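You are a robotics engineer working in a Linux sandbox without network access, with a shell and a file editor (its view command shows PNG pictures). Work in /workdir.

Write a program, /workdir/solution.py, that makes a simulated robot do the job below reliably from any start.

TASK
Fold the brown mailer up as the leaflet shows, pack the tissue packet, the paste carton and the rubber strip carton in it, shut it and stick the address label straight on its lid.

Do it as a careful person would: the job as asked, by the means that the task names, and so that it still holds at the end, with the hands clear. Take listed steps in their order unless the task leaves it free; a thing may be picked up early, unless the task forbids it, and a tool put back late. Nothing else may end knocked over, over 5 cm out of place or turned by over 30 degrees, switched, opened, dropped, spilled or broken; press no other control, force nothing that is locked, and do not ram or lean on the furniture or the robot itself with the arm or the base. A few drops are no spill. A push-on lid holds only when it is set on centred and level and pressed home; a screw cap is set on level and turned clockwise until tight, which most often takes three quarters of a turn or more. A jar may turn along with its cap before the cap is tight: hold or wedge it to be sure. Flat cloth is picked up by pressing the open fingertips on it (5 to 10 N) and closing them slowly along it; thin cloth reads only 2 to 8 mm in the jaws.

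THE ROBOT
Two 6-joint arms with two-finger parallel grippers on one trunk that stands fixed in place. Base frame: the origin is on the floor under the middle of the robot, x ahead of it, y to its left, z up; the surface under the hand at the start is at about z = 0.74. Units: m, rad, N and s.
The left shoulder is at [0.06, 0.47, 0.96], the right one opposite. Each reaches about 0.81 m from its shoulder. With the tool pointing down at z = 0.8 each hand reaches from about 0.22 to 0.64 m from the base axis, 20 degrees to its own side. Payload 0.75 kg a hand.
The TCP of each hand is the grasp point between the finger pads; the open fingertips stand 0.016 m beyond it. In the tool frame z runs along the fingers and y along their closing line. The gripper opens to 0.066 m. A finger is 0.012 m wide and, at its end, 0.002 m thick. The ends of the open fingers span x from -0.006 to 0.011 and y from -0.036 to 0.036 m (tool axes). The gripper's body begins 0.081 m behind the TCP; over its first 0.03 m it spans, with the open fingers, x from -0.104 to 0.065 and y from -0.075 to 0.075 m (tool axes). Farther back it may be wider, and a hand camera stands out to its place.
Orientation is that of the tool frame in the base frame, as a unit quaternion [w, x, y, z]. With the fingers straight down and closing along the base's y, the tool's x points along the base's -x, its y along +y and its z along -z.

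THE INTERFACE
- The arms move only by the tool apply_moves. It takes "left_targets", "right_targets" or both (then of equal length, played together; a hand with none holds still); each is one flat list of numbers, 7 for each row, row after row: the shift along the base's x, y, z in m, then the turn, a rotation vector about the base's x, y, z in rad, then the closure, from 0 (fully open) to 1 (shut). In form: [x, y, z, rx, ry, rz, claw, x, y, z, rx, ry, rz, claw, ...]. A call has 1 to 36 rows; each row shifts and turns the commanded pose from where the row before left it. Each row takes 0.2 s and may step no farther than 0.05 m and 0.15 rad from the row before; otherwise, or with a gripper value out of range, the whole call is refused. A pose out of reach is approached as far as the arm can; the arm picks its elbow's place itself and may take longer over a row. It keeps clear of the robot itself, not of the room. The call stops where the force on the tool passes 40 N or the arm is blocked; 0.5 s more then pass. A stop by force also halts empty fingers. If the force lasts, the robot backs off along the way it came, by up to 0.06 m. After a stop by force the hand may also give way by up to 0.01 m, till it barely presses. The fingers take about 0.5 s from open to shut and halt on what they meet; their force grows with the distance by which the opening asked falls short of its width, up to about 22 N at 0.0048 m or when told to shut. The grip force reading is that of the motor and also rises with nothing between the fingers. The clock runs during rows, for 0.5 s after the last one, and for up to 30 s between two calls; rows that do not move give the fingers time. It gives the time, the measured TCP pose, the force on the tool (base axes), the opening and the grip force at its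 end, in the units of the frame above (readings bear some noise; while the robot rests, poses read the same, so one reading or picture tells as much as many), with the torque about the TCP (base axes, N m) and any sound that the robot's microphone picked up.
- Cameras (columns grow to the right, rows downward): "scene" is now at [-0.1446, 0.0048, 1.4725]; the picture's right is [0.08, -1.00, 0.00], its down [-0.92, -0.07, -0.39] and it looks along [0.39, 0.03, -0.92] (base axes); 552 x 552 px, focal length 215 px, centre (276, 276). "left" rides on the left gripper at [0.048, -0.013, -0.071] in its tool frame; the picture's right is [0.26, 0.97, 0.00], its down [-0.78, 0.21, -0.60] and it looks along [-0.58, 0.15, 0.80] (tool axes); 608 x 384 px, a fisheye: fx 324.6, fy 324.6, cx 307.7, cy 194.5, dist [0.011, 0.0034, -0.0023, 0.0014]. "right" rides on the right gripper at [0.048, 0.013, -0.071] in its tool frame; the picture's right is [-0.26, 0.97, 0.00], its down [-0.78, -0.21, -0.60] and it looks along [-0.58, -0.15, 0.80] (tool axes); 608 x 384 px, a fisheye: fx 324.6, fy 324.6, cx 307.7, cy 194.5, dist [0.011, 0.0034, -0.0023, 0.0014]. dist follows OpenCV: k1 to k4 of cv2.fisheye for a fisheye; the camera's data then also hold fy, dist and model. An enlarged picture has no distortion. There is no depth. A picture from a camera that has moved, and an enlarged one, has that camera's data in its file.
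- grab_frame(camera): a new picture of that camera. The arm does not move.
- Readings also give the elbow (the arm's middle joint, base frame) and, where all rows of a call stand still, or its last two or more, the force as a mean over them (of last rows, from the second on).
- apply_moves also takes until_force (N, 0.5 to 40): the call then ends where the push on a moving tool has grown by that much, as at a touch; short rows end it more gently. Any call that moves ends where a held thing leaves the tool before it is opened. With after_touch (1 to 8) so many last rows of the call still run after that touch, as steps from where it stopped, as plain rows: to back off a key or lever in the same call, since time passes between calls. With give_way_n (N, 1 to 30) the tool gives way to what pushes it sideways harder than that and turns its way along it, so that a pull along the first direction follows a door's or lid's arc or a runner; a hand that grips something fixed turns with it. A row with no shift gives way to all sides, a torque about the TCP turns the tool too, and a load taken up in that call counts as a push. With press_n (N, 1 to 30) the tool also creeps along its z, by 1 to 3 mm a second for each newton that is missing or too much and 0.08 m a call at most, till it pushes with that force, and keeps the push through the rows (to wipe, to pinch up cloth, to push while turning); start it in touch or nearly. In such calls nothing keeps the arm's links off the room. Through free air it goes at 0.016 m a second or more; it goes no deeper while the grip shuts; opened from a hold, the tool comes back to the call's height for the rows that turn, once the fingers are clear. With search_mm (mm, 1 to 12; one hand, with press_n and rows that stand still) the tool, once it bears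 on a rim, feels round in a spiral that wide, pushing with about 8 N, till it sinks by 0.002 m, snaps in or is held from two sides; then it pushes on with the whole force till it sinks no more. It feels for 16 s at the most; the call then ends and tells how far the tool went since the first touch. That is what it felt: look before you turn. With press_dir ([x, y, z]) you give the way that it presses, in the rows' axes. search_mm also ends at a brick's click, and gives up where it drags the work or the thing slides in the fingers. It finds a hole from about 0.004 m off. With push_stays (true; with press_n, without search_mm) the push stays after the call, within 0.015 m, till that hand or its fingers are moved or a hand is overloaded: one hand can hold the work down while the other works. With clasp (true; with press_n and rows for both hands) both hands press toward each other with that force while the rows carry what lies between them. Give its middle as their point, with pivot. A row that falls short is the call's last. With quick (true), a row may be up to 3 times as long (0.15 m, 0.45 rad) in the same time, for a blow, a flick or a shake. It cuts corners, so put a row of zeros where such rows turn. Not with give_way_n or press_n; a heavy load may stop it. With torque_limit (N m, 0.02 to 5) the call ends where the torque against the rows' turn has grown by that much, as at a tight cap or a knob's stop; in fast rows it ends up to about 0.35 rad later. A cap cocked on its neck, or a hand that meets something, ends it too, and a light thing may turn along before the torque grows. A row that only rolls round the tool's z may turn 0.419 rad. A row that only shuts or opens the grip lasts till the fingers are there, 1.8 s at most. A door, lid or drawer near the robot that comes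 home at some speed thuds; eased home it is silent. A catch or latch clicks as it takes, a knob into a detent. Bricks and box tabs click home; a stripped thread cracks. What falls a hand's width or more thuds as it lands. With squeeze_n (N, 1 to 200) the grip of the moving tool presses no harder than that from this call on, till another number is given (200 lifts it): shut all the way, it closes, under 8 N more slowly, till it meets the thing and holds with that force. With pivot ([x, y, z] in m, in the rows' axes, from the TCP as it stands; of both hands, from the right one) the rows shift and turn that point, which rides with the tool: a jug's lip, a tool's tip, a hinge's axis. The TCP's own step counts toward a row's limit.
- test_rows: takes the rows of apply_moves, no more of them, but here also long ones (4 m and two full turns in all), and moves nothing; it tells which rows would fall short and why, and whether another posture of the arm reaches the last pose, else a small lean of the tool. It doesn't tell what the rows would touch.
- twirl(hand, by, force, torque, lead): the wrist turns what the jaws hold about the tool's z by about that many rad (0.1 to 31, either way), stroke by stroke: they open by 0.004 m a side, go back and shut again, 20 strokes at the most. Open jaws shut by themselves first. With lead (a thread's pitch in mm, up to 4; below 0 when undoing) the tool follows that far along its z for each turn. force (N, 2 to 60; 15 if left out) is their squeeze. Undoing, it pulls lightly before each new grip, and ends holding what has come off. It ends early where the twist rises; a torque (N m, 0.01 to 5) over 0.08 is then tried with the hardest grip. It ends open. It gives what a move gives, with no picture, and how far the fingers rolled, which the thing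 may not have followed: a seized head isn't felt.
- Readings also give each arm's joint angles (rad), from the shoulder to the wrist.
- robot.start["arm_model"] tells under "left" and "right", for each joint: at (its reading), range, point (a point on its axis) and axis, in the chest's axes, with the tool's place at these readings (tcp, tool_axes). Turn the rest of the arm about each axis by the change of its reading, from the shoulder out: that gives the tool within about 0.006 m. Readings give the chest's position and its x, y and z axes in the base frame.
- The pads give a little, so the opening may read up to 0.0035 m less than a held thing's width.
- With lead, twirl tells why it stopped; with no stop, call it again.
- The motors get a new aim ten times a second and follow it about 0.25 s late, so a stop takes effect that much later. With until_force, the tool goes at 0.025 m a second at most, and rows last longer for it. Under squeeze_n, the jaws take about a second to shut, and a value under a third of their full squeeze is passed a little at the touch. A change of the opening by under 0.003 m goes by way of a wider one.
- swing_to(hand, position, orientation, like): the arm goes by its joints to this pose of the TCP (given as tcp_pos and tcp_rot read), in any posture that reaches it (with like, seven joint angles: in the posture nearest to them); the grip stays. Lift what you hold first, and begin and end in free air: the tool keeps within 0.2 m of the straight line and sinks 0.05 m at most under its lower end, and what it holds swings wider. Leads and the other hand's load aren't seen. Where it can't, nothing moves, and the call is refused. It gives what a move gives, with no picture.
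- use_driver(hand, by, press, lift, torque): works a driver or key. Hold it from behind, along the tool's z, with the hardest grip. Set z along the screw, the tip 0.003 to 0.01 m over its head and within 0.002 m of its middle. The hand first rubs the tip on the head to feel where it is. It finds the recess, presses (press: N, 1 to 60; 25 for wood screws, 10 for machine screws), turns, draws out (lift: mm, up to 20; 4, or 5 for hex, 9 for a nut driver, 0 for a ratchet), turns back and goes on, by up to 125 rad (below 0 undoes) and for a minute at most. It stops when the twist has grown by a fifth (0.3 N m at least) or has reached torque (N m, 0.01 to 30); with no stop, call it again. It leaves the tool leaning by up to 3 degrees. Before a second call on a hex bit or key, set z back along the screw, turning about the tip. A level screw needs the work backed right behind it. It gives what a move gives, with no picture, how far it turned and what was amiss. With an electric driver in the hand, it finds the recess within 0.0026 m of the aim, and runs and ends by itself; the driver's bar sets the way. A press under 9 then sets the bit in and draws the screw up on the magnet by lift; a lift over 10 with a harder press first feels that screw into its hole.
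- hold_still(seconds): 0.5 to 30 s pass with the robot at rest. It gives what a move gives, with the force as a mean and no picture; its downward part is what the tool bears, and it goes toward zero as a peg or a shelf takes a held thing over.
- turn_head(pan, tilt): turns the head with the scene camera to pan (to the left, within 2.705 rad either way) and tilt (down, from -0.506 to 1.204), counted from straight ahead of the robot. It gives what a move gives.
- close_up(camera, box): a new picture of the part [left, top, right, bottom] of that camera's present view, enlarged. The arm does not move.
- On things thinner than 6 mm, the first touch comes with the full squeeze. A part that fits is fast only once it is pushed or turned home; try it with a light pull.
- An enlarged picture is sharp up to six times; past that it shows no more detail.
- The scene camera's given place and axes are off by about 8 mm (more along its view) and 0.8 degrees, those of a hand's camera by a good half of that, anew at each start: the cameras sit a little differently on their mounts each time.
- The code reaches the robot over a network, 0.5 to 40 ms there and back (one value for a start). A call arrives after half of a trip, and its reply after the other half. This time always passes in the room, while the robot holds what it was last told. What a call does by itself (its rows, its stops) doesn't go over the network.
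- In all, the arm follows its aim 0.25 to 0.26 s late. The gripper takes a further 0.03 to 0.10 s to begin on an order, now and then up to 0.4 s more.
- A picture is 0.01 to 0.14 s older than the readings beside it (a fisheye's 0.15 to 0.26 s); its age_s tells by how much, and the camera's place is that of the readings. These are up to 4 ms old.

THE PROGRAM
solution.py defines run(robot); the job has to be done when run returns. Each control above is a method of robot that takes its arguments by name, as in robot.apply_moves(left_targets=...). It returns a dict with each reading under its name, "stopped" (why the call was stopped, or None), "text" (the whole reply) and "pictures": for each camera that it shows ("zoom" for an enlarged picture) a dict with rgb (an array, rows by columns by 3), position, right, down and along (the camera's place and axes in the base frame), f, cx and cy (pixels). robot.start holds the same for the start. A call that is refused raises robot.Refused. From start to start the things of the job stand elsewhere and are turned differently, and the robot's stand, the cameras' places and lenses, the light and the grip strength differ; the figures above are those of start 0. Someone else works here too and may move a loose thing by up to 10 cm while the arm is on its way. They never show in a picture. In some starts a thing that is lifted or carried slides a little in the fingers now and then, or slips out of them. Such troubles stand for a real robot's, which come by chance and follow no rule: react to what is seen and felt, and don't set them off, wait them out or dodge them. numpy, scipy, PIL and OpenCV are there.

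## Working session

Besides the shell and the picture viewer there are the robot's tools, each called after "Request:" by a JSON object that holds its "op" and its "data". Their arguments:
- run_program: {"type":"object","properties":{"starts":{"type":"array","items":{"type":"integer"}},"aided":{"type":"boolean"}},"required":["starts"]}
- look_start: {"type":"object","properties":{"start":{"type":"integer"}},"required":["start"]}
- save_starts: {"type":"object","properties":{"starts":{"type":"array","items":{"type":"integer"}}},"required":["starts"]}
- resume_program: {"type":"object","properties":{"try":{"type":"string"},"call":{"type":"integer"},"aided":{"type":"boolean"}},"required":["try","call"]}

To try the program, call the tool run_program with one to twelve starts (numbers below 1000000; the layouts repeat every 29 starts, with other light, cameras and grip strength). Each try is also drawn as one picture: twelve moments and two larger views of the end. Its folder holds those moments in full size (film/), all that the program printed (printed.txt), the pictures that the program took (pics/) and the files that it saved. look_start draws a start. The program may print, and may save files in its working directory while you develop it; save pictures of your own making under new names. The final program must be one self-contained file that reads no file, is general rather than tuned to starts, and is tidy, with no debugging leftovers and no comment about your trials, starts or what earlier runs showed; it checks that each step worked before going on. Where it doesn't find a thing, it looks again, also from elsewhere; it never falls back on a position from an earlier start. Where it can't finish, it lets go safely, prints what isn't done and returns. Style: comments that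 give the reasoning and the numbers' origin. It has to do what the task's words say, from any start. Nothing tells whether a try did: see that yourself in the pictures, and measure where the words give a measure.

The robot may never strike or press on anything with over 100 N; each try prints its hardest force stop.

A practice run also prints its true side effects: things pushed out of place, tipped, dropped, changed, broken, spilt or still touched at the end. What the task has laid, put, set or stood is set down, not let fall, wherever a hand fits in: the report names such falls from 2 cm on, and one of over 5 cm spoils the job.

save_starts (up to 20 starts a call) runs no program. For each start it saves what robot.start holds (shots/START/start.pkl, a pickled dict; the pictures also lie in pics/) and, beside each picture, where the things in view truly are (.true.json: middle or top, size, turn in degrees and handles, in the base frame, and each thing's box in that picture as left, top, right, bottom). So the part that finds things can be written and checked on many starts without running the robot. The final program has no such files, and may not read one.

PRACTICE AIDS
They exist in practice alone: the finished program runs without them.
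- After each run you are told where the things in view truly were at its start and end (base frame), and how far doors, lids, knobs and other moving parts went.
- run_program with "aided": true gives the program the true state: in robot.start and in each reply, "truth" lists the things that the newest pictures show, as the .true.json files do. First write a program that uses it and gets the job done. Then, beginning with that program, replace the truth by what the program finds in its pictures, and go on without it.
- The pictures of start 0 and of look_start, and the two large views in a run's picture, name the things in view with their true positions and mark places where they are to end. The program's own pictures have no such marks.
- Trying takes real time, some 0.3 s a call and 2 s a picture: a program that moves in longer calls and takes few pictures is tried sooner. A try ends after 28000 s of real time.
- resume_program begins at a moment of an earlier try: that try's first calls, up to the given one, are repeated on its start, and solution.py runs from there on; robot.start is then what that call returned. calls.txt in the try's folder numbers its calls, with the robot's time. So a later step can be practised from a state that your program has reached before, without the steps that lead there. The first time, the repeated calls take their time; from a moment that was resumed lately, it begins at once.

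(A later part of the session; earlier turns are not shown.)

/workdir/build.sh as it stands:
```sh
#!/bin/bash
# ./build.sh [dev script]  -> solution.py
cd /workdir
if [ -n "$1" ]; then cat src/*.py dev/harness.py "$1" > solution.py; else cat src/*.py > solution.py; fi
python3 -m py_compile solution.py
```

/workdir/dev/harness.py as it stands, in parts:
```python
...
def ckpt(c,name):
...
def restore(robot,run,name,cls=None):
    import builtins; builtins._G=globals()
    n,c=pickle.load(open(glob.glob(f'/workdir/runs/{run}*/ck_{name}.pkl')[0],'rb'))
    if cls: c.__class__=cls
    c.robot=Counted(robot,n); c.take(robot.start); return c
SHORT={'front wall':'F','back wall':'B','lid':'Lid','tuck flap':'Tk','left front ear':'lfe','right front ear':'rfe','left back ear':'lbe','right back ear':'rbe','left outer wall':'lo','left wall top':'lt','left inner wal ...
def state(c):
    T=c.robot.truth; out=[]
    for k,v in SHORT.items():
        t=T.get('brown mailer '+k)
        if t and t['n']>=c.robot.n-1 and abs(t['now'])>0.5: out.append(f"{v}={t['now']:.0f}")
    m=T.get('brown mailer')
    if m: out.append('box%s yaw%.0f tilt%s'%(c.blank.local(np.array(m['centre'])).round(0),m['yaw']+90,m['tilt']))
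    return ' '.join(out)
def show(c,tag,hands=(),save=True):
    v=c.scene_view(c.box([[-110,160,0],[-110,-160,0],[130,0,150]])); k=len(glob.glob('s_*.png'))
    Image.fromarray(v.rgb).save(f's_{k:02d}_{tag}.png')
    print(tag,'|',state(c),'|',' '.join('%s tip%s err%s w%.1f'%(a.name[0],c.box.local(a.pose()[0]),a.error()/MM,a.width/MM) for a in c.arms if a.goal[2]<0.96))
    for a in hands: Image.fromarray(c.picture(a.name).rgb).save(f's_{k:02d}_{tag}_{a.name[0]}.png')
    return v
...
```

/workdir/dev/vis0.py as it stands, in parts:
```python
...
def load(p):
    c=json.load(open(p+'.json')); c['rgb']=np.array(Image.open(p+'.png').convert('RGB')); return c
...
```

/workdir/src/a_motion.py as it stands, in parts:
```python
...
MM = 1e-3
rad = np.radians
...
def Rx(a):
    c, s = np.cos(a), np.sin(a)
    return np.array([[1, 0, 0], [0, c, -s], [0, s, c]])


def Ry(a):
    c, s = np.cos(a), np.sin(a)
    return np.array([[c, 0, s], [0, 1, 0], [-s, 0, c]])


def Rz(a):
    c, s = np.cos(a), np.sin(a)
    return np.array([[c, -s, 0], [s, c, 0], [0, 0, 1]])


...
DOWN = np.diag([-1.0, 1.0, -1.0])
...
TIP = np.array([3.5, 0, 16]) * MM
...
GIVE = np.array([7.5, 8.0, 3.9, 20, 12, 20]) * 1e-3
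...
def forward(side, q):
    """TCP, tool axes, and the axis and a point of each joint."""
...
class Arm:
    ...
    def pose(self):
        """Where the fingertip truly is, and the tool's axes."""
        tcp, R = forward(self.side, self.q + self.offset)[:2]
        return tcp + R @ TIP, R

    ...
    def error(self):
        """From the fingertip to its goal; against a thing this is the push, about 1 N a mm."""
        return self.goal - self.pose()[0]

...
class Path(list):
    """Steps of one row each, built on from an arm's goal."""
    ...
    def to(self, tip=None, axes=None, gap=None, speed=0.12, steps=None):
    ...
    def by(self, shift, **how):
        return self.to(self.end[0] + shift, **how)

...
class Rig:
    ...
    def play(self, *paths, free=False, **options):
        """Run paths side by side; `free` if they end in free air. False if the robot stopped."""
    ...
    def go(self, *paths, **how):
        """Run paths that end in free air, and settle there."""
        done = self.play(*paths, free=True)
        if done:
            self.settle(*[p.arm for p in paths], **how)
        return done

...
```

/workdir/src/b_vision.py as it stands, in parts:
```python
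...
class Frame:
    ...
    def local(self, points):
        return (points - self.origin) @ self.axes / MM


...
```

View /workdir/my/a.png

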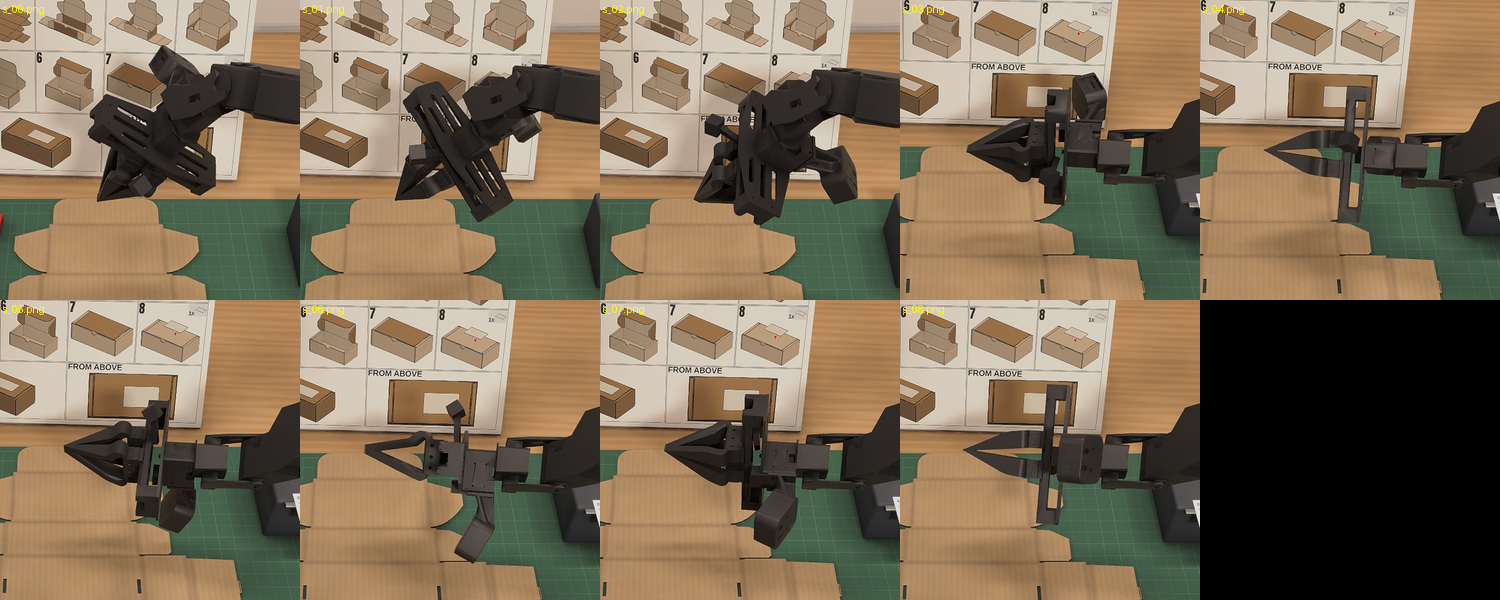

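```bash
cd /workdir && cat > /tmp/rect.py <<'EOF'
import pickle,numpy as np,cv2
out=[]
for f,plane in(('g04_0','y'),('g04_1','y'),('g06_0','x')):
    rgb,pl,ax,fo,ce,tcp,A,w=pickle.load(open(f'runs/010_start13/{f}.pkl','rb'))
    S=3; zz,uu=np.meshgrid(np.arange(30,-170,-1/S),np.arange(-115,85,1/S))
    P=np.stack([uu*(plane=='x'),uu*(plane=='y'),zz],-1)*1e-3@A.T+tcp
    Q=(P-pl)@ax; px=Q[...,:2]/Q[...,2:]*fo+ce
    im=cv2.remap(rgb,px[...,0].astype('f4'),px[...,1].astype('f4'),cv2.INTER_CUBIC)
    im=(255*(im/255.)**0.6).astype('u1')
    for z in range(20,-170,-20):
        x=(30-z)*S; cv2.line(im,(x,0),(x,600),(255,255,0),1); cv2.putText(im,str(z),(x+1,12),0,0.4,(255,0,0))
    for u in range(-100,85,20):
        y=(u+115)*S; cv2.line(im,(0,y),(600,y),(255,255,0),1); cv2.putText(im,str(u),(1,y-2),0,0.4,(255,0,0))
    print(f,(pl-tcp)@A*1e3,w); out.append(im)
cv2.imwrite('my/a.png',np.hstack(out)[...,::-1])
EOF
rm -f my/a.png; python3 /tmp/rect.py
```

```text
g04_0 [ 788.64403013   15.15110851 -130.23313974] 0.0
g04_1 [ 788.61425589   16.0982084  -129.89824801] 0.0658
g06_0 [  24.58030629 -777.84314608 -124.75149183] 0.0
```

View /workdir/my/a.png

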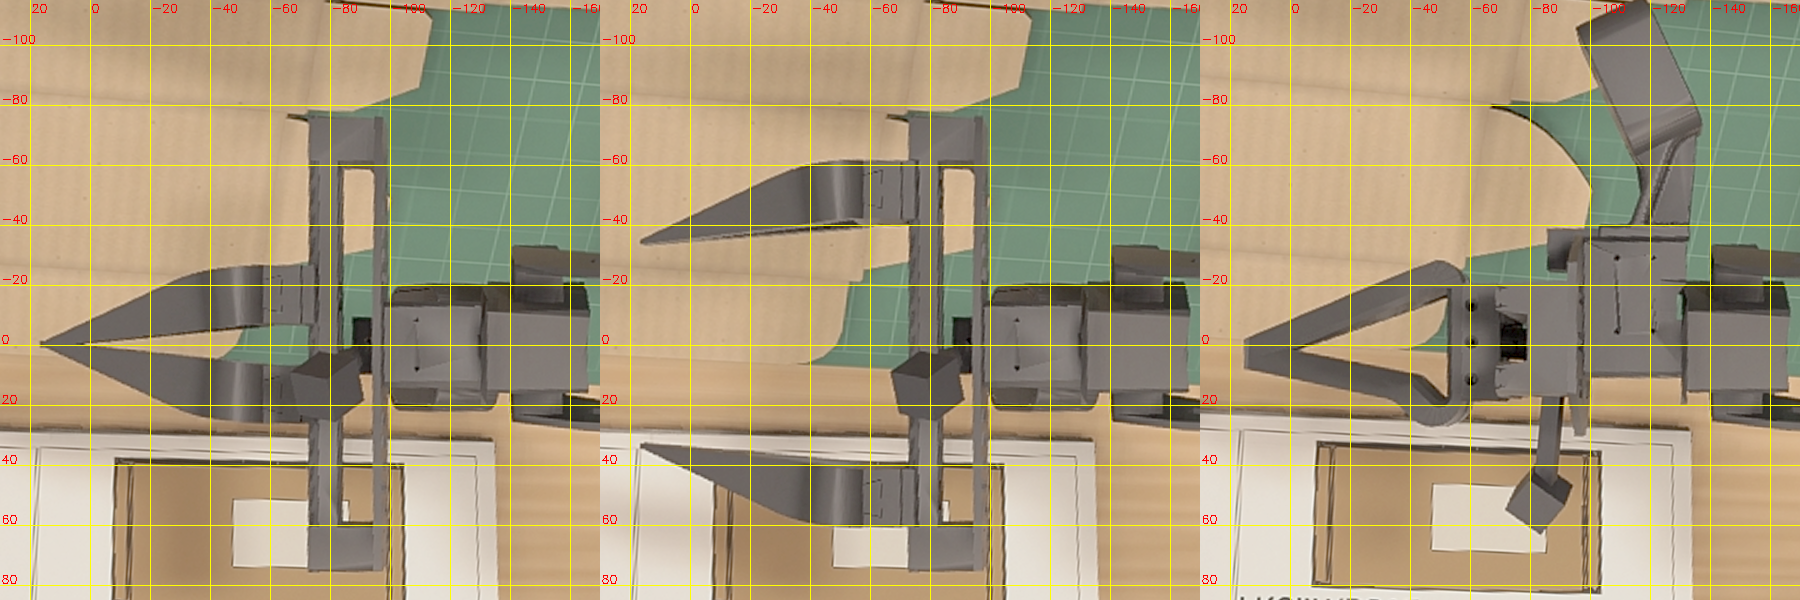

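```bash
cd /workdir
cat > dev/e2.py <<'EOF'
def lean(a,out,ahead=0,roll=0):
    return Rx(rad(-out*a.side))@Ry(rad(ahead))@Rz(rad(roll*a.side))@DOWN
def run(robot):
    c=restore(robot,'008','cal'); L,R=c.left,c.right; B=c.box
    ax=lean(R,15); g=0.03; f=ax[:,1]*g/2
    P=lambda *p: B(*p)+f
    c.go(Path(L).to(B(0,50,40),lean(L,35),0).to(B(0,50,10)),Path(R).to(P(-22,-222,40),ax,g).to(P(-22,-222,8)))
    c.play(Path(L).to(B(0,50,-5),speed=0.02),Path(R).to(P(-22,-220,-1),speed=0.02))
    show(c,'down',[R])
    c.play(Path(R).to(P(-22,-208,-1),speed=0.02))
    show(c,'push',[R])
    def arc(r,a): return P(-22,-93-r*np.cos(rad(a)),r*np.sin(rad(a)))
    for r,a in((115,5),(112,12),(100,25),(80,45),(55,70),(50,90)):
        c.play(Path(R).to(arc(r,a),speed=0.03)); show(c,f'a{a}')
    c.play(Path(R).to(arc(50,50),speed=0.05).to(P(-22,-200,110)));show(c,'rel')
    c.robot.hold_still(seconds=10); show(c,'rel10')
EOF
./build.sh dev/e2.py
```

```text
(no output)
```

Request:
{"op": "resume_program", "data": {"try": "008_start13", "call": 34, "aided": true}}

```text
start 13: the program ran to its end; ended at 84 s after 27 calls; force stops 0; side effects: parcel is still touched; picture: runs/011_start13/film.png
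truly, at the start (base frame, m): brown mailer middle [0.341, -0.026, 0.75], turned -90.0 degrees; tissue packet middle [0.413, 0.273, 0.757], turned 120.0 degrees; brown mailer inside top [0.345, -0.026, 0.752], turned -90.0 degrees; paste carton middle [0.302, 0.379, 0.758], turned -155.0 degrees; rubber strip carton middle [0.531, 0.151, 0.757], turned -98.0 degrees; address label middle [0.411, -0.346, 0.824], turned -90.0 degrees; brown mailer right outer wall middle [0.34, -0.148, 0.75], turned to 0.0 degrees (shut 90.0, open 0.0); brown mailer right back ear middle [0.415, -0.137, 0.75], turned to 0.0 degrees (shut 90.0, open 0.0); brown mailer right wall top middle [0.339, -0.181, 0.75], turned to -0.0 degrees (shut 90.0, open 0.0); brown mailer right front ear middle [0.265, -0.136, 0.75], turned to -0.0 degrees (shut 90.0, open 0.0); brown mailer back wall middle [0.417, -0.026, 0.75], turned to -0.0 degrees (shut 90.0, open 0.0); brown mailer front wall middle [0.264, -0.025, 0.75], turned to 0.0 degrees (shut 90.0, open 0.0); packing board middle [0.413, -0.026, 0.744], turned -90.0 degrees; brown mailer right inner wall middle [0.339, -0.212, 0.75], turned to -0.0 degrees (shut 90.0, open 0.0); brown mailer left inner wall middle [0.342, 0.16, 0.75], turned to -0.0 degrees (shut 90.0, open 0.0); brown mailer left wall top middle [0.342, 0.129, 0.75], turned to -0.0 degrees (shut 90.0, open 0.0)
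truly, at the end (base frame, m): brown mailer middle [0.341, -0.026, 0.75], turned -91.0 degrees; tissue packet middle [0.413, 0.272, 0.757], turned 120.0 degrees; brown mailer inside top [0.345, -0.026, 0.752], turned -91.0 degrees; paste carton middle [0.302, 0.379, 0.758], turned -155.0 degrees; rubber strip carton middle [0.531, 0.151, 0.757], turned -98.0 degrees; address label middle [0.411, -0.347, 0.824], turned -90.0 degrees; brown mailer left outer wall middle [0.343, 0.097, 0.75], turned to 0.0 degrees (shut 90.0, open 0.0); packing board middle [0.413, -0.027, 0.744], turned -90.0 degrees; brown mailer left back ear middle [0.417, 0.084, 0.75], turned to 0.0 degrees (shut 90.0, open 0.0); brown mailer back wall middle [0.418, -0.027, 0.75], turned to 0.0 degrees (shut 90.0, open 0.0); brown mailer left front ear middle [0.268, 0.086, 0.751], turned to 0.0 degrees (shut 90.0, open 0.0); brown mailer front wall middle [0.265, -0.025, 0.751], turned to 0.1 degrees (shut 90.0, open 0.0); brown mailer left wall top middle [0.343, 0.129, 0.75], turned to -0.0 degrees (shut 90.0, open 0.0); brown mailer right inner wall middle [0.339, -0.212, 0.751], turned to -0.1 degrees (shut 90.0, open 0.0); brown mailer left inner wall middle [0.343, 0.161, 0.75], turned to -0.0 degrees (shut 90.0, open 0.0); brown mailer right wall top middle [0.339, -0.181, 0.751], turned to -0.9 degrees (shut 90.0, open 0.0)
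truly, parts that move: brown mailer right outer wall turns from 90 (shut) to 0 (open) degrees: 0 at the start, 0 to 2.4 on the way, 0.5 at the end; brown mailer right back ear turns from 90 (shut) to 0 (open) degrees: 0 at the start, 0 to 0 on the way, 0 at the end; brown mailer right wall top turns from 90 (shut) to 0 (open) degrees: -0 at the start, -0.9 to 8.5 on the way, -0.9 at the end; brown mailer right front ear turns from 90 (shut) to 0 (open) degrees: -0 at the start, -0 to -0 on the way, 0 at the end; brown mailer back wall turns from 90 (shut) to 0 (open) degrees: -0 at the start, -0 to -0 on the way, 0 at the end; brown mailer front wall turns from 90 (shut) to 0 (open) degrees: 0 at the start, 0 to 0.1 on the way, 0.1 at the end; brown mailer right inner wall turns from 90 (shut) to 0 (open) degrees: -0 at the start, -0.2 to 8.3 on the way, -0.1 at the end; brown mailer left inner wall turns from 90 (shut) to 0 (open) degrees: -0 at the start, -0 to -0 on the way, -0 at the end
down | box[-3.  5.  1.] yaw0 tilt0 | l tip[ 0.8 47.8  1.8] err[-0.8  2.2 -6.8] w0.1 r tip[ -21.7 -206.1    3.8] err[-0.5  0.6 -0.9] w29.7
push | box[-3.  5.  1.] yaw0 tilt0 | l tip[ 1.4 47.4  1.7] err[-1.3  2.6 -6.7] w0.1 r tip[ -20.4 -197.6    4.2] err[-1.8  4.1 -1.3] w31.1
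a5 | ro=2 rt=2 ri=1 box[-3.  5.  1.] yaw-1 tilt0 | l tip[ 1.6 47.2  1.9] err[-1.5  2.8 -6.9] w0.1 r tip[ -21.4 -197.3   12.2] err[-0.8  4.3  1.7] w30.7
a12 | ro=2 rt=8 ri=8 box[-3.  5.  1.] yaw-1 tilt0 | l tip[ 1.8 47.   1.9] err[-1.7  3.  -6.9] w0.1 r tip[ -21.2 -194.4   25.1] err[-0.9  6.3  2.1] w31.2
a25 | rt=-1 box[-3.  6.  1.] yaw-1 tilt0 | l tip[ 2.  46.7  1.9] err[-1.9  3.3 -6.9] w0.1 r tip[ -22.6 -171.    45.7] err[0.4 1.9 0.4] w29.8
a45 | rt=-1 box[-3.  6.  1.] yaw-1 tilt0 | l tip[ 2.3 46.3  1.7] err[-2.2  3.7 -6.7] w0.1 r tip[ -22.6 -136.9   60.2] err[0.4 1.8 0.2] w29.8
a70 | rt=-1 box[-3.  6.  1.] yaw-1 tilt0 | l tip[ 2.3 46.2  1.7] err[-2.2  3.8 -6.7] w0.1 r tip[-21.9 -98.1  55.8] err[-0.3  0.8 -0.2] w29.8
a90 | rt=-1 box[-3.  6.  1.] yaw-1 tilt0 | l tip[ 2.4 46.1  1.7] err[-2.3  3.9 -6.7] w0.1 r tip[-21.2 -78.8  54.9] err[-1.1  0.3 -1.1] w29.8
rel | rt=-1 box[-3.  6.  1.] yaw-1 tilt0 | l tip[ 2.5 46.   1.8] err[-2.4  4.  -6.8] w0.1 r tip[ -23.2 -186.   113.5] err[0.9 0.5 0.3] w29.8
rel10 | rt=-1 box[-3.  5.  1.] yaw-1 tilt0 | l tip[ 2.5 46.   1.8] err[-2.4  4.  -6.8] w0.1 r tip[ -23.2 -186.   113.5] err[0.9 0.5 0.3] w29.8
```

```bash
cd /workdir && cat >> dev/harness.py <<'EOF'
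def lean(a,out,ahead=0,roll=0):
    return Rx(rad(-out*a.side))@Ry(rad(ahead))@Rz(rad(roll*a.side))@DOWN
EOF
cat > dev/e2.py <<'EOF'
def run(robot):
    c=restore(robot,'008','cal'); L,R=c.left,c.right; B=c.box
    ax=lean(R,20); g=0.02; f=ax[:,1]*g/2
    P=lambda *p: B(*p)+f
    c.go(Path(L).to(B(40,20,40),lean(L,45),0).to(B(40,20,10)),Path(R).to(P(70,-141,40),ax,g).to(P(70,-141,8)))
    c.play(Path(L).to(B(40,20,-7),speed=0.02),Path(R).to(P(70,-139,-2),speed=0.02))
    c.play(Path(R).to(P(70,-127,-2),speed=0.02))
    show(c,'push')
    def arc(r,a): return P(70,-90-r*np.cos(rad(a)),1+r*np.sin(rad(a)))
    a0=0
    for a in(10,30,50,70):
        p=Path(R)
        for b in np.arange(a0+5,a+1,5): p.to(arc(37,b),steps=1)
        a0=a; c.play(p); show(c,f'a{a}')
    c.play(Path(R).to(arc(60,70),speed=0.1));show(c,'rel')
    c.robot.hold_still(seconds=10); show(c,'rel10')
    ckpt(c,'ear')
EOF
./build.sh dev/e2.py
```

```text
(no output)
```

Request:
{"op": "resume_program", "data": {"try": "008_start13", "call": 34, "aided": true}}

```text
start 13: the program ran to its end; ended at 78 s after 21 calls; force stops 0; side effects: parcel is still touched; parcel back is still touched; picture: runs/012_start13/film.png
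truly, at the start (base frame, m): brown mailer middle [0.341, -0.026, 0.75], turned -90.0 degrees; tissue packet middle [0.413, 0.273, 0.757], turned 120.0 degrees; brown mailer inside top [0.345, -0.026, 0.752], turned -90.0 degrees; paste carton middle [0.302, 0.379, 0.758], turned -155.0 degrees; rubber strip carton middle [0.531, 0.151, 0.757], turned -98.0 degrees; address label middle [0.411, -0.346, 0.824], turned -90.0 degrees; brown mailer right outer wall middle [0.34, -0.148, 0.75], turned to 0.0 degrees (shut 90.0, open 0.0); brown mailer right back ear middle [0.415, -0.137, 0.75], turned to 0.0 degrees (shut 90.0, open 0.0); brown mailer right wall top middle [0.339, -0.181, 0.75], turned to -0.0 degrees (shut 90.0, open 0.0); brown mailer right front ear middle [0.265, -0.136, 0.75], turned to -0.0 degrees (shut 90.0, open 0.0); brown mailer back wall middle [0.417, -0.026, 0.75], turned to -0.0 degrees (shut 90.0, open 0.0); brown mailer front wall middle [0.264, -0.025, 0.75], turned to 0.0 degrees (shut 90.0, open 0.0); packing board middle [0.413, -0.026, 0.744], turned -90.0 degrees; brown mailer right inner wall middle [0.339, -0.212, 0.75], turned to -0.0 degrees (shut 90.0, open 0.0); brown mailer left inner wall middle [0.342, 0.16, 0.75], turned to -0.0 degrees (shut 90.0, open 0.0); brown mailer left wall top middle [0.342, 0.129, 0.75], turned to -0.0 degrees (shut 90.0, open 0.0)
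truly, at the end (base frame, m): brown mailer middle [0.341, -0.025, 0.75], turned -90.0 degrees; tissue packet middle [0.413, 0.273, 0.757], turned 120.0 degrees; brown mailer inside top [0.345, -0.025, 0.752], turned -90.0 degrees; paste carton middle [0.302, 0.379, 0.758], turned -155.0 degrees; rubber strip carton middle [0.531, 0.151, 0.757], turned -98.0 degrees; address label middle [0.411, -0.346, 0.824], turned -90.0 degrees; packing board middle [0.413, -0.026, 0.744], turned -90.0 degrees; brown mailer back wall middle [0.418, -0.025, 0.75], turned to 0.0 degrees (shut 90.0, open 0.0); brown mailer right back ear middle [0.416, -0.136, 0.751], turned to 1.2 degrees (shut 90.0, open 0.0); brown mailer left back ear middle [0.416, 0.085, 0.751], turned to 0.0 degrees (shut 90.0, open 0.0); brown mailer right outer wall middle [0.341, -0.148, 0.75], turned to 0.0 degrees (shut 90.0, open 0.0); brown mailer right lid wing middle [0.492, -0.129, 0.75], turned to -0.0 degrees (shut 90.0, open 0.0); brown mailer lid middle [0.493, -0.026, 0.75], turned to -0.0 degrees (shut 90.0, open 0.0); brown mailer left outer wall middle [0.341, 0.097, 0.751], turned to 0.0 degrees (shut 90.0, open 0.0); brown mailer right wall top middle [0.341, -0.18, 0.75], turned to -0.0 degrees (shut 90.0, open 0.0); brown mailer front wall middle [0.265, -0.025, 0.751], turned to 0.0 degrees (shut 90.0, open 0.0)
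truly, parts that move: brown mailer right outer wall turns from 90 (shut) to 0 (open) degrees: 0 at the start, 0 to 0 on the way, 0 at the end; brown mailer right back ear turns from 90 (shut) to 0 (open) degrees: 0 at the start, 0 to 1.2 on the way, 1.2 at the end; brown mailer right wall top turns from 90 (shut) to 0 (open) degrees: -0 at the start, -0 to -0 on the way, -0 at the end; brown mailer right front ear turns from 90 (shut) to 0 (open) degrees: -0 at the start, -0 to -0 on the way, -0 at the end; brown mailer back wall turns from 90 (shut) to 0 (open) degrees: -0 at the start, -0 to -0 on the way, 0 at the end; brown mailer front wall turns from 90 (shut) to 0 (open) degrees: 0 at the start, 0 to 0 on the way, 0 at the end; brown mailer right inner wall turns from 90 (shut) to 0 (open) degrees: -0 at the start, -0 to -0 on the way, -0 at the end; brown mailer left inner wall turns from 90 (shut) to 0 (open) degrees: -0 at the start, -0 to -0 on the way, -0 at the end
push | box[-3.  6.  1.] yaw0 tilt0 | l tip[42.6 14.6  2. ] err[-2.5  5.4 -9. ] w0.1 r tip[  73.4 -121.7    3.8] err[-3.5  4.1 -2.4] w20.4
a10 | rbe=1 box[-3.  6.  1.] yaw0 tilt0 | l tip[42.6 14.3  2.1] err[-2.5  5.7 -9.1] w0.1 r tip[  70.3 -118.4    9.9] err[-0.4  1.4  0.9] w19.9
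a30 | rbe=1 box[-3.  6.  1.] yaw0 tilt0 | l tip[42.7 14.1  2. ] err[-2.6  5.9 -9. ] w0.1 r tip[  69.  -112.4   21.5] err[ 0.8 -0.3  1.4] w19.9
a50 | rbe=1 box[-3.  6.  1.] yaw0 tilt0 | l tip[43.  13.9  2.1] err[-2.9  6.1 -9.1] w0.1 r tip[  69.6 -104.4   31.4] err[0.3 0.1 1.3] w19.9
a70 | rbe=1 box[-3.  6.  1.] yaw0 tilt0 | l tip[43.  13.7  2.1] err[-2.9  6.3 -9.1] w0.1 r tip[ 70.1 -93.3  39.6] err[-0.2  0.  -0.4] w19.9
rel | rbe=1 box[-3.  6.  1.] yaw0 tilt0 | l tip[43.  13.6  2.1] err[-2.9  6.4 -9.1] w0.1 r tip[  69.  -101.2   58. ] err[0.8 0.1 2.8] w19.9
rel10 | rbe=1 box[-3.  6.  1.] yaw0 tilt0 | l tip[43.  13.6  2.1] err[-2.9  6.4 -9.1] w0.1 r tip[  69.  -101.2   58. ] err[0.8 0.1 2.8] w19.9
CKPT ear call 55 t=78.2
```

```bash
cd /workdir && cat > dev/e2.py <<'EOF'
def run(robot):
    c=restore(robot,'008','cal'); L,R=c.left,c.right; B=c.box
    ax=lean(R,12); g=0.02; f=ax[:,1]*g/2
    P=lambda *p: B(*p)+f
    c.go(Path(L).to(B(40,0,40),lean(L,45),0).to(B(40,0,10)),Path(R).to(P(70,-141,40),ax,g).to(P(70,-141,8)))
    c.play(Path(L).to(B(40,0,-10),speed=0.02),Path(R).to(P(70,-139,-2),speed=0.02))
    c.play(Path(R).to(P(70,-119,-2),speed=0.02))
    show(c,'push',[R])
    def arc(r,a): return P(70,-90-r*np.cos(rad(a)),1+r*np.sin(rad(a)))
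    def pr(t):
        p=B.local(R.pose()[0]-f); print(t,'finger',p,'r%.1f a%.0f'%(np.hypot(p[1]+90,p[2]-1),np.degrees(np.arctan2(p[2]-1,-90-p[1]))),'err',R.error()/MM,'F',R.force,'w%.1f'%(R.width/MM),state(c))
    pr('p')
    for b in (0,4,8,12,20,30,40,50,60,70):
        t=arc(43,b)+[0,0.012*np.cos(rad(b*0.8)),-0.012*np.sin(rad(b*0.8))]
        c.play(Path(R).to(t,speed=0.012)); pr(b)
    show(c,'top',[R])
    c.play(Path(R).to(arc(60,70),speed=0.1));show(c,'rel')
    c.robot.hold_still(seconds=10); show(c,'rel10')
    ckpt(c,'ear')
EOF
./build.sh dev/e2.py
```

```text
(no output)
```

Request:
{"op": "resume_program", "data": {"try": "008_start13", "call": 34, "aided": true}}

```text
start 13: the program ran to its end; ended at 87 s after 26 calls; force stops 0; side effects: parcel is still touched; parcel back is still touched; picture: runs/013_start13/film.png
truly, at the start (base frame, m): brown mailer middle [0.341, -0.026, 0.75], turned -90.0 degrees; tissue packet middle [0.413, 0.273, 0.757], turned 120.0 degrees; brown mailer inside top [0.345, -0.026, 0.752], turned -90.0 degrees; paste carton middle [0.302, 0.379, 0.758], turned -155.0 degrees; rubber strip carton middle [0.531, 0.151, 0.757], turned -98.0 degrees; address label middle [0.411, -0.346, 0.824], turned -90.0 degrees; brown mailer right outer wall middle [0.34, -0.148, 0.75], turned to 0.0 degrees (shut 90.0, open 0.0); brown mailer right back ear middle [0.415, -0.137, 0.75], turned to 0.0 degrees (shut 90.0, open 0.0); brown mailer right wall top middle [0.339, -0.181, 0.75], turned to -0.0 degrees (shut 90.0, open 0.0); brown mailer right front ear middle [0.265, -0.136, 0.75], turned to -0.0 degrees (shut 90.0, open 0.0); brown mailer back wall middle [0.417, -0.026, 0.75], turned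 to -0.0 degrees (shut 90.0, open 0.0); brown mailer front wall middle [0.264, -0.025, 0.75], turned to 0.0 degrees (shut 90.0, open 0.0); packing board middle [0.413, -0.026, 0.744], turned -90.0 degrees; brown mailer right inner wall middle [0.339, -0.212, 0.75], turned to -0.0 degrees (shut 90.0, open 0.0); brown mailer left inner wall middle [0.342, 0.16, 0.75], turned to -0.0 degrees (shut 90.0, open 0.0); brown mailer left wall top middle [0.342, 0.129, 0.75], turned to -0.0 degrees (shut 90.0, open 0.0)
truly, at the end (base frame, m): brown mailer middle [0.341, -0.022, 0.75], turned -90.0 degrees; tissue packet middle [0.413, 0.273, 0.757], turned 120.0 degrees; brown mailer inside top [0.345, -0.021, 0.752], turned -90.0 degrees; paste carton middle [0.302, 0.379, 0.758], turned -155.0 degrees; rubber strip carton middle [0.531, 0.151, 0.757], turned -98.0 degrees; address label middle [0.411, -0.346, 0.824], turned -90.0 degrees; packing board middle [0.413, -0.026, 0.744], turned -90.0 degrees; brown mailer back wall middle [0.417, -0.021, 0.75], turned to 0.0 degrees (shut 90.0, open 0.0); brown mailer right back ear middle [0.416, -0.131, 0.75], turned to 0.0 degrees (shut 90.0, open 0.0); brown mailer lid middle [0.492, -0.02, 0.75], turned to -0.0 degrees (shut 90.0, open 0.0); brown mailer right outer wall middle [0.341, -0.144, 0.75], turned to 0.0 degrees (shut 90.0, open 0.0); brown mailer right lid wing middle [0.493, -0.123, 0.75], turned to 0.0 degrees (shut 90.0, open 0.0); brown mailer right wall top middle [0.342, -0.176, 0.751], turned to 0.0 degrees (shut 90.0, open 0.0); brown mailer left back ear middle [0.415, 0.089, 0.751], turned to 0.1 degrees (shut 90.0, open 0.0); brown mailer front wall middle [0.264, -0.022, 0.751], turned to 0.0 degrees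 (shut 90.0, open 0.0); brown mailer right inner wall middle [0.342, -0.208, 0.751], turned to 0.0 degrees (shut 90.0, open 0.0)
truly, parts that move: brown mailer right outer wall turns from 90 (shut) to 0 (open) degrees: 0 at the start, 0 to 0 on the way, 0 at the end; brown mailer right back ear turns from 90 (shut) to 0 (open) degrees: 0 at the start, 0 to 9.9 on the way, 0 at the end; brown mailer right wall top turns from 90 (shut) to 0 (open) degrees: -0 at the start, -0 to -0 on the way, 0 at the end; brown mailer right front ear turns from 90 (shut) to 0 (open) degrees: -0 at the start, -0 to -0 on the way, -0 at the end; brown mailer back wall turns from 90 (shut) to 0 (open) degrees: -0 at the start, -0 to -0 on the way, 0 at the end; brown mailer front wall turns from 90 (shut) to 0 (open) degrees: 0 at the start, 0 to 0 on the way, 0 at the end; brown mailer right inner wall turns from 90 (shut) to 0 (open) degrees: -0 at the start, -0 to -0 on the way, 0 at the end; brown mailer left inner wall turns from 90 (shut) to 0 (open) degrees: -0 at the start, -0 to -0 on the way, -0 at the end
push | box[-3.  8.  1.] yaw0 tilt0 | l tip[43.7 -6.   1.9] err[ -3.6   6.1 -11.9] w0.1 r tip[  73.7 -117.6    1.9] err[-3.7  8.4 -1.8] w21.4
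p finger [  73.9 -127.4   -0.2] r37.4 a-2 err [-3.7  8.4 -1.8] F [-10.3 -16.7   8.9] w21.4 box[-4.  9.  1.] yaw0 tilt0
0 finger [  72.7 -127.2    1. ] r37.2 a0 err [-2.8  6.3 -0. ] F [ 3.1 -2.1 -6.9] w20.8 rbe=1 box[-4.  9.  1.] yaw0 tilt0
4 finger [  72.6 -127.1    1.3] r37.1 a1 err [-2.7  6.2  2. ] F [10.   3.3 -8.3] w20.9 rbe=2 box[-4.  9.  1.] yaw0 tilt0
8 finger [  71.1 -127.     2.1] r37.0 a2 err [-1.2  6.4  3.6] F [ 5.  -0.1 -8.2] w21.1 rbe=2 box[-4.  9.  1.] yaw0 tilt0
12 finger [  71.4 -126.5    4. ] r36.6 a5 err [-1.5  6.3  4. ] F [ 0.6 -4.7 -9. ] w20.9 rbe=5 box[-4.  9.  1.] yaw0 tilt0
20 finger [  71.3 -126.     7.9] r36.7 a11 err [-1.4  7.2  4.5] F [ 0.6 -5.5 -9.2] w21.3 rbe=10 box[-4.  9.  1.] yaw0 tilt0
30 finger [  68.8 -117.1   15.6] r30.8 a28 err [1.  0.8 2. ] F [ 0.4 -0.6 -8.2] w20.2 box[-4. 10.  1.] yaw0 tilt0
40 finger [  68.7 -113.2   19.8] r29.9 a39 err [1.2 0.4 2.4] F [ 0.1 -0.5 -8.9] w20.2 box[-4. 10.  1.] yaw0 tilt0
50 finger [  68.4 -109.    24.4] r30.2 a51 err [1.5 0.5 1.8] F [ 0.4 -0.3 -8.6] w20.2 box[-4. 10.  1.] yaw0 tilt0
60 finger [  69.5 -104.    28.9] r31.2 a63 err [0.4 0.5 0.4] F [-9.9 -8.9  2. ] w20.2 box[-4. 10.  1.] yaw0 tilt0
70 finger [ 69.7 -98.6  31.2] r31.4 a74 err [0.2 0.6 0.3] F [-10.4  -9.5   2.3] w20.2 box[-4. 10.  1.] yaw0 tilt0
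top | box[-4. 10.  1.] yaw0 tilt0 | l tip[45.  -6.9  2.3] err[ -4.9   7.  -12.3] w0.1 r tip[ 69.5 -88.8  33.3] err[0.2 0.6 0.3] w20.2
rel | box[-4. 10.  1.] yaw0 tilt0 | l tip[45.  -7.   2.3] err[ -4.9   7.1 -12.3] w0.1 r tip[  69.1 -100.7   58.5] err[ 0.7 -0.1  0.9] w20.2
rel10 | box[-4.  9.  1.] yaw0 tilt0 | l tip[45.  -7.   2.3] err[ -4.9   7.1 -12.3] w0.1 r tip[  69.1 -100.7   58.5] err[ 0.7 -0.1  0.9] w20.2
CKPT ear call 60 t=87.1
```

```bash
cd /workdir && cat > dev/e2.py <<'EOF'
def run(robot):
    c=restore(robot,'008','cal'); L,R=c.left,c.right; B=c.box
    g=0.02; ax={a:lean(a,12) for a in c.arms}; f={a:-a.side*ax[a][:,1]*g/2 for a in c.arms}
    P=lambda a,x,y,z: B(x,y*a.side,z)+f[a]
    both=lambda fn,**k: c.play(*[fn(a,Path(a)) for a in c.arms],**k)
    c.go(*[Path(a).to(P(a,70,141,40),ax[a],g).to(P(a,70,141,8)) for a in c.arms])
    both(lambda a,p:p.to(P(a,70,139,-2),speed=0.02).to(P(a,70,119,-2),speed=0.02))
    show(c,'push',[R])
    def arc(a,r,t): return P(a,70,90+r*np.cos(rad(t)),1+r*np.sin(rad(t)))
    def pr(t):
        s=''
        for a in c.arms:
            p=B.local(a.pose()[0]-f[a]); s+=' f%s r%.1f a%.0f e%s w%.1f'%(p,np.hypot(abs(p[1])-90,p[2]-1),np.degrees(np.arctan2(p[2]-1,abs(p[1])-90)),a.error()/MM,a.width/MM)
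        print(t,s,state(c))
    pr('p')
    for b in (5,10,20,30,40,50,60,70,80):
        both(lambda a,p:p.to(arc(a,43,b)+[0,-a.side*0.014*np.cos(rad(b*0.8)),-0.014*np.sin(rad(b*0.8))],speed=0.015)); pr(b)
    show(c,'top',[R])
    both(lambda a,p:p.to(arc(a,60,70),speed=0.1));show(c,'rel')
    c.robot.hold_still(seconds=10); show(c,'rel10')
    ckpt(c,'ear')
EOF
./build.sh dev/e2.py
```

```text
(no output)
```

Request:
{"op": "resume_program", "data": {"try": "008_start13", "call": 34, "aided": true}}

```text
start 13: the program ran to its end; ended at 84 s after 24 calls; force stops 1, the hardest at 40 N; side effects: none; picture: runs/014_start13/film.png
truly, at the start (base frame, m): brown mailer middle [0.341, -0.026, 0.75], turned -90.0 degrees; tissue packet middle [0.413, 0.273, 0.757], turned 120.0 degrees; brown mailer inside top [0.345, -0.026, 0.752], turned -90.0 degrees; paste carton middle [0.302, 0.379, 0.758], turned -155.0 degrees; rubber strip carton middle [0.531, 0.151, 0.757], turned -98.0 degrees; address label middle [0.411, -0.346, 0.824], turned -90.0 degrees; brown mailer right outer wall middle [0.34, -0.148, 0.75], turned to 0.0 degrees (shut 90.0, open 0.0); brown mailer right back ear middle [0.415, -0.137, 0.75], turned to 0.0 degrees (shut 90.0, open 0.0); brown mailer right wall top middle [0.339, -0.181, 0.75], turned to -0.0 degrees (shut 90.0, open 0.0); brown mailer right front ear middle [0.265, -0.136, 0.75], turned to -0.0 degrees (shut 90.0, open 0.0); brown mailer back wall middle [0.417, -0.026, 0.75], turned to -0.0 degrees (shut 90.0, open 0.0); brown mailer front wall middle [0.264, -0.025, 0.75], turned to 0.0 degrees (shut 90.0, open 0.0); packing board middle [0.413, -0.026, 0.744], turned -90.0 degrees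; brown mailer right inner wall middle [0.339, -0.212, 0.75], turned to -0.0 degrees (shut 90.0, open 0.0); brown mailer left inner wall middle [0.342, 0.16, 0.75], turned to -0.0 degrees (shut 90.0, open 0.0); brown mailer left wall top middle [0.342, 0.129, 0.75], turned to -0.0 degrees (shut 90.0, open 0.0)
truly, at the end (base frame, m): brown mailer middle [0.351, -0.021, 0.75], turned -91.0 degrees; tissue packet middle [0.413, 0.273, 0.757], turned 120.0 degrees; brown mailer inside top [0.355, -0.021, 0.752], turned -91.0 degrees; paste carton middle [0.302, 0.379, 0.758], turned -155.0 degrees; rubber strip carton middle [0.531, 0.151, 0.757], turned -98.0 degrees; address label middle [0.411, -0.346, 0.824], turned -90.0 degrees; brown mailer left back ear middle [0.427, 0.088, 0.751], turned to 1.2 degrees (shut 90.0, open 0.0); brown mailer right back ear middle [0.424, -0.133, 0.751], turned to 1.2 degrees (shut 90.0, open 0.0); brown mailer right outer wall middle [0.349, -0.144, 0.751], turned to 0.0 degrees (shut 90.0, open 0.0); brown mailer left outer wall middle [0.352, 0.101, 0.751], turned to 0.0 degrees (shut 90.0, open 0.0); brown mailer right wall top middle [0.348, -0.176, 0.751], turned to 0.1 degrees (shut 90.0, open 0.0); brown mailer left wall top middle [0.353, 0.134, 0.751], turned to 0.0 degrees (shut 90.0, open 0.0); brown mailer left lid wing middle [0.503, 0.08, 0.751], turned to -0.0 degrees (shut 90.0, open 0.0); brown mailer right lid wing middle [0.5, -0.126, 0.751], turned to -0.0 degrees (shut 90.0, open 0.0); brown mailer right inner wall middle [0.348, -0.207, 0.751], turned to 0.1 degrees (shut 90.0, open 0.0); brown mailer back wall middle [0.427, -0.022, 0.75], turned to -0.0 degrees (shut 90.0, open 0.0)
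truly, parts that move: brown mailer right outer wall turns from 90 (shut) to 0 (open) degrees: 0 at the start, 0 to 0 on the way, 0 at the end; brown mailer right back ear turns from 90 (shut) to 0 (open) degrees: 0 at the start, -5.1 to 1.2 on the way, 1.2 at the end; brown mailer right wall top turns from 90 (shut) to 0 (open) degrees: -0 at the start, -0 to 0.1 on the way, 0.1 at the end; brown mailer right front ear turns from 90 (shut) to 0 (open) degrees: -0 at the start, -0 to -0 on the way, -0 at the end; brown mailer back wall turns from 90 (shut) to 0 (open) degrees: -0 at the start, -0 to -0 on the way, -0 at the end; brown mailer front wall turns from 90 (shut) to 0 (open) degrees: 0 at the start, 0 to 0 on the way, 0 at the end; brown mailer right inner wall turns from 90 (shut) to 0 (open) degrees: -0 at the start, -0 to 0.1 on the way, 0.1 at the end; brown mailer left inner wall turns from 90 (shut) to 0 (open) degrees: -0 at the start, -0 to -0 on the way, 0 at the end
push | lbe=-4 rbe=-5 box[-0.  4.  5.] yaw-1 tilt0 | l tip[ 74.5 120.7   1. ] err[ -4.5 -11.4  -0.9] w22.4 r tip[  73.9 -121.9    2. ] err[-3.8 12.7 -1.9] w22.5
p  f[ 74.3 130.4  -1.1] r40.5 a-3 e[ -4.5 -11.4  -0.9] w22.4 f[  74.  -131.7   -0.1] r41.7 a-2 e[-3.8 12.7 -1.9] w22.5 lbe=-4 rbe=-5 box[-0.  4.  5.] yaw-1 tilt0
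5  f[ 73.3 131.3  -0.3] r41.3 a-2 e[ -3.3 -12.3   4.1] w22.2 f[  73.7 -131.2    1.7] r41.2 a1 e[-3.8 12.4  2.1] w21.8 lbe=-4 rbe=-4 box[-0.  5.  6.] yaw0 tilt0
10  f[ 73.1 131.1   0.2] r41.1 a-1 e[ -3.1 -12.5   6.3] w22.2 f[  73.2 -131.2    2.2] r41.2 a2 e[-3.2 12.8  4.3] w21.8 lbe=-4 rbe=-4 box[-0.  5.  7.] yaw-1 tilt0
20  f[ 73.6 131.8   2.5] r41.8 a2 e[ -3.7 -14.8   9.3] w22.3 f[  73.4 -130.3    6.1] r40.7 a7 e[-3.4 13.5  5.8] w21.8 lbe=-3 rbe=-5 box[-0.  6. 10.] yaw-1 tilt1
30  f[ 73.9 131.8   6.7] r42.2 a8 e[ -4.  -17.3  10.1] w22.1 f[  73.2 -130.2    9.9] r41.2 a12 e[-3.2 15.8  6.9] w22.3 lbe=-3 rbe=-5 box[-0.  6. 14.] yaw-1 tilt1
40  f[ 76.2 131.5  11.5] r42.8 a14 e[ -6.4 -20.4   9.8] w23.0 f[  75.2 -129.8   13.4] r41.6 a17 e[-5.  18.8  7.8] w22.8 lbe=-3 rbe=-4 box[ 2.  6. 18.] yaw-1 tilt1
50  f[ 77.9 131.6  13.8] r43.5 a17 e[ -8.1 -24.5  11.1] w23.4 f[  76.2 -129.3   15.6] r41.9 a20 e[-6.  22.5  9.4] w23.4 lbe=-3 rbe=-4 box[ 3.  6. 20.] yaw-1 tilt0
60  f[ 80.5 130.8  17.9] r44.2 a22 e[-10.8 -28.5  10. ] w24.4 f[  78.9 -129.2   18.5] r42.9 a24 e[-8.6 27.2  9.4] w23.9 lbe=-4 rbe=-3 box[ 6.  6. 24.] yaw-1 tilt1
   STOP call 50 stopped in row 2 (left hand): the force on the tool passed its limit at 40 N (the readings are from after the 
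70  f[ 80.6 128.7  18.8] r42.6 a25 e[0. 0. 0.] w25.9 f[  79.5 -128.    18.6] r41.9 a25 e[0. 0. 0.] w19.9 lbe=1 rbe=1 box[ 6. 10.  1.] yaw-1 tilt0
80  f[70.  93.3 30.9] r30.1 a84 e[ 0.1 -2.  -0.2] w20.2 f[ 69.  -90.7  31.1] r30.1 a89 e[ 0.8 -0.6 -0.4] w19.9 lbe=1 rbe=1 box[ 6. 10.  1.] yaw-1 tilt0
top | lbe=1 rbe=1 box[ 6. 10.  1.] yaw-1 tilt0 | l tip[70.2 83.5 33. ] err[ 0.1 -2.  -0.2] w20.2 r tip[ 68.9 -80.9  33.2] err[ 0.8 -0.6 -0.4] w19.9
rel | lbe=1 rbe=1 box[ 6. 10.  1.] yaw-1 tilt0 | l tip[ 72.4 102.4  58.3] err[-2.2 -1.6  1.1] w20.2 r tip[ 68.6 -99.6  59.4] err[ 1.2 -1.2  0.1] w19.9
rel10 | lbe=1 rbe=1 box[ 6. 10.  1.] yaw-1 tilt0 | l tip[ 72.4 102.4  58.3] err[-2.2 -1.6  1.1] w20.2 r tip[ 68.6 -99.6  59.4] err[ 1.2 -1.2  0.1] w19.9
CKPT ear call 58 t=84.0
```

```bash
cd /workdir && cat >> dev/harness.py <<'EOF'
def ang(c,k):
    return c.robot.truth['brown mailer '+{v:n for n,v in SHORT.items()}[k]]['now']
def Fest(a):
    """force of the hand on the world from the joint errors (friction lead assumed in the sense of motion)"""
    tcp,R,ax,at=forward(a.side,a.q); J=np.cross(ax,tcp+R@TIP-at)
    w=np.array([1,.5,1,1,1,.3]); return np.linalg.lstsq(J*(GIVE*w/0.002)[:,None],(a.goal_q-a.q)*w/0.002,rcond=None)[0]
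EOF
cat > dev/e2.py <<'EOF'
def run(robot):
    c=restore(robot,'008','cal'); L,R=c.left,c.right; B=c.box
    ax=lean(R,12); g=0.02; f=ax[:,1]*g/2
    P=lambda *p: B(*p)+f
    c.go(Path(L).to(B(40,0,40),lean(L,45),0).to(B(40,0,10)),Path(R).to(P(70,-141,40),ax,g).to(P(70,-141,8)))
    c.play(Path(L).to(B(40,0,-14),speed=0.02),Path(R).to(P(70,-139,-1),speed=0.02))
    c.play(Path(L).to(B(40,-4,-14)),Path(R).to(P(70,-121,-1),speed=0.02))
    show(c,'push')
    def pr(t):
        p=B.local(R.pose()[0]-f); a=rad(ang(c,'rbe')); h=B.local(np.array(c.robot.truth['brown mailer right back ear']['pivot'])+[*c.truth_off,0])
        d=p-[0,h[1],1.3]; print(t,'ear %.1f along %.1f across %.1f'%(np.degrees(a),-d[1]*np.cos(a)+d[2]*np.sin(a),d[2]*np.cos(a)+d[1]*np.sin(a)),'hy',h[1].round(1),'err',R.error()/MM,'F',Fest(R),'w%.1f'%(R.width/MM))
        return np.degrees(a)
    pr('p'); best=0
    for b in range(4,90,3):
        t=P(70,-90-43*np.cos(rad(b)),1+43*np.sin(rad(b)))+[0,0.012*np.cos(rad(b*0.5)),-0.012*np.sin(rad(b*0.5))]
        c.play(Path(R).to(t,speed=0.006)); a=pr(b); best=max(a,best)
        if a<best-5: break
    show(c,'top',[R])
    c.play(Path(R).by([0,-0.01,0.02]));show(c,'rel')
    c.robot.hold_still(seconds=10); show(c,'rel10')
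    ckpt(c,'ear')
EOF
./build.sh dev/e2.py
```

```text
(no output)
```

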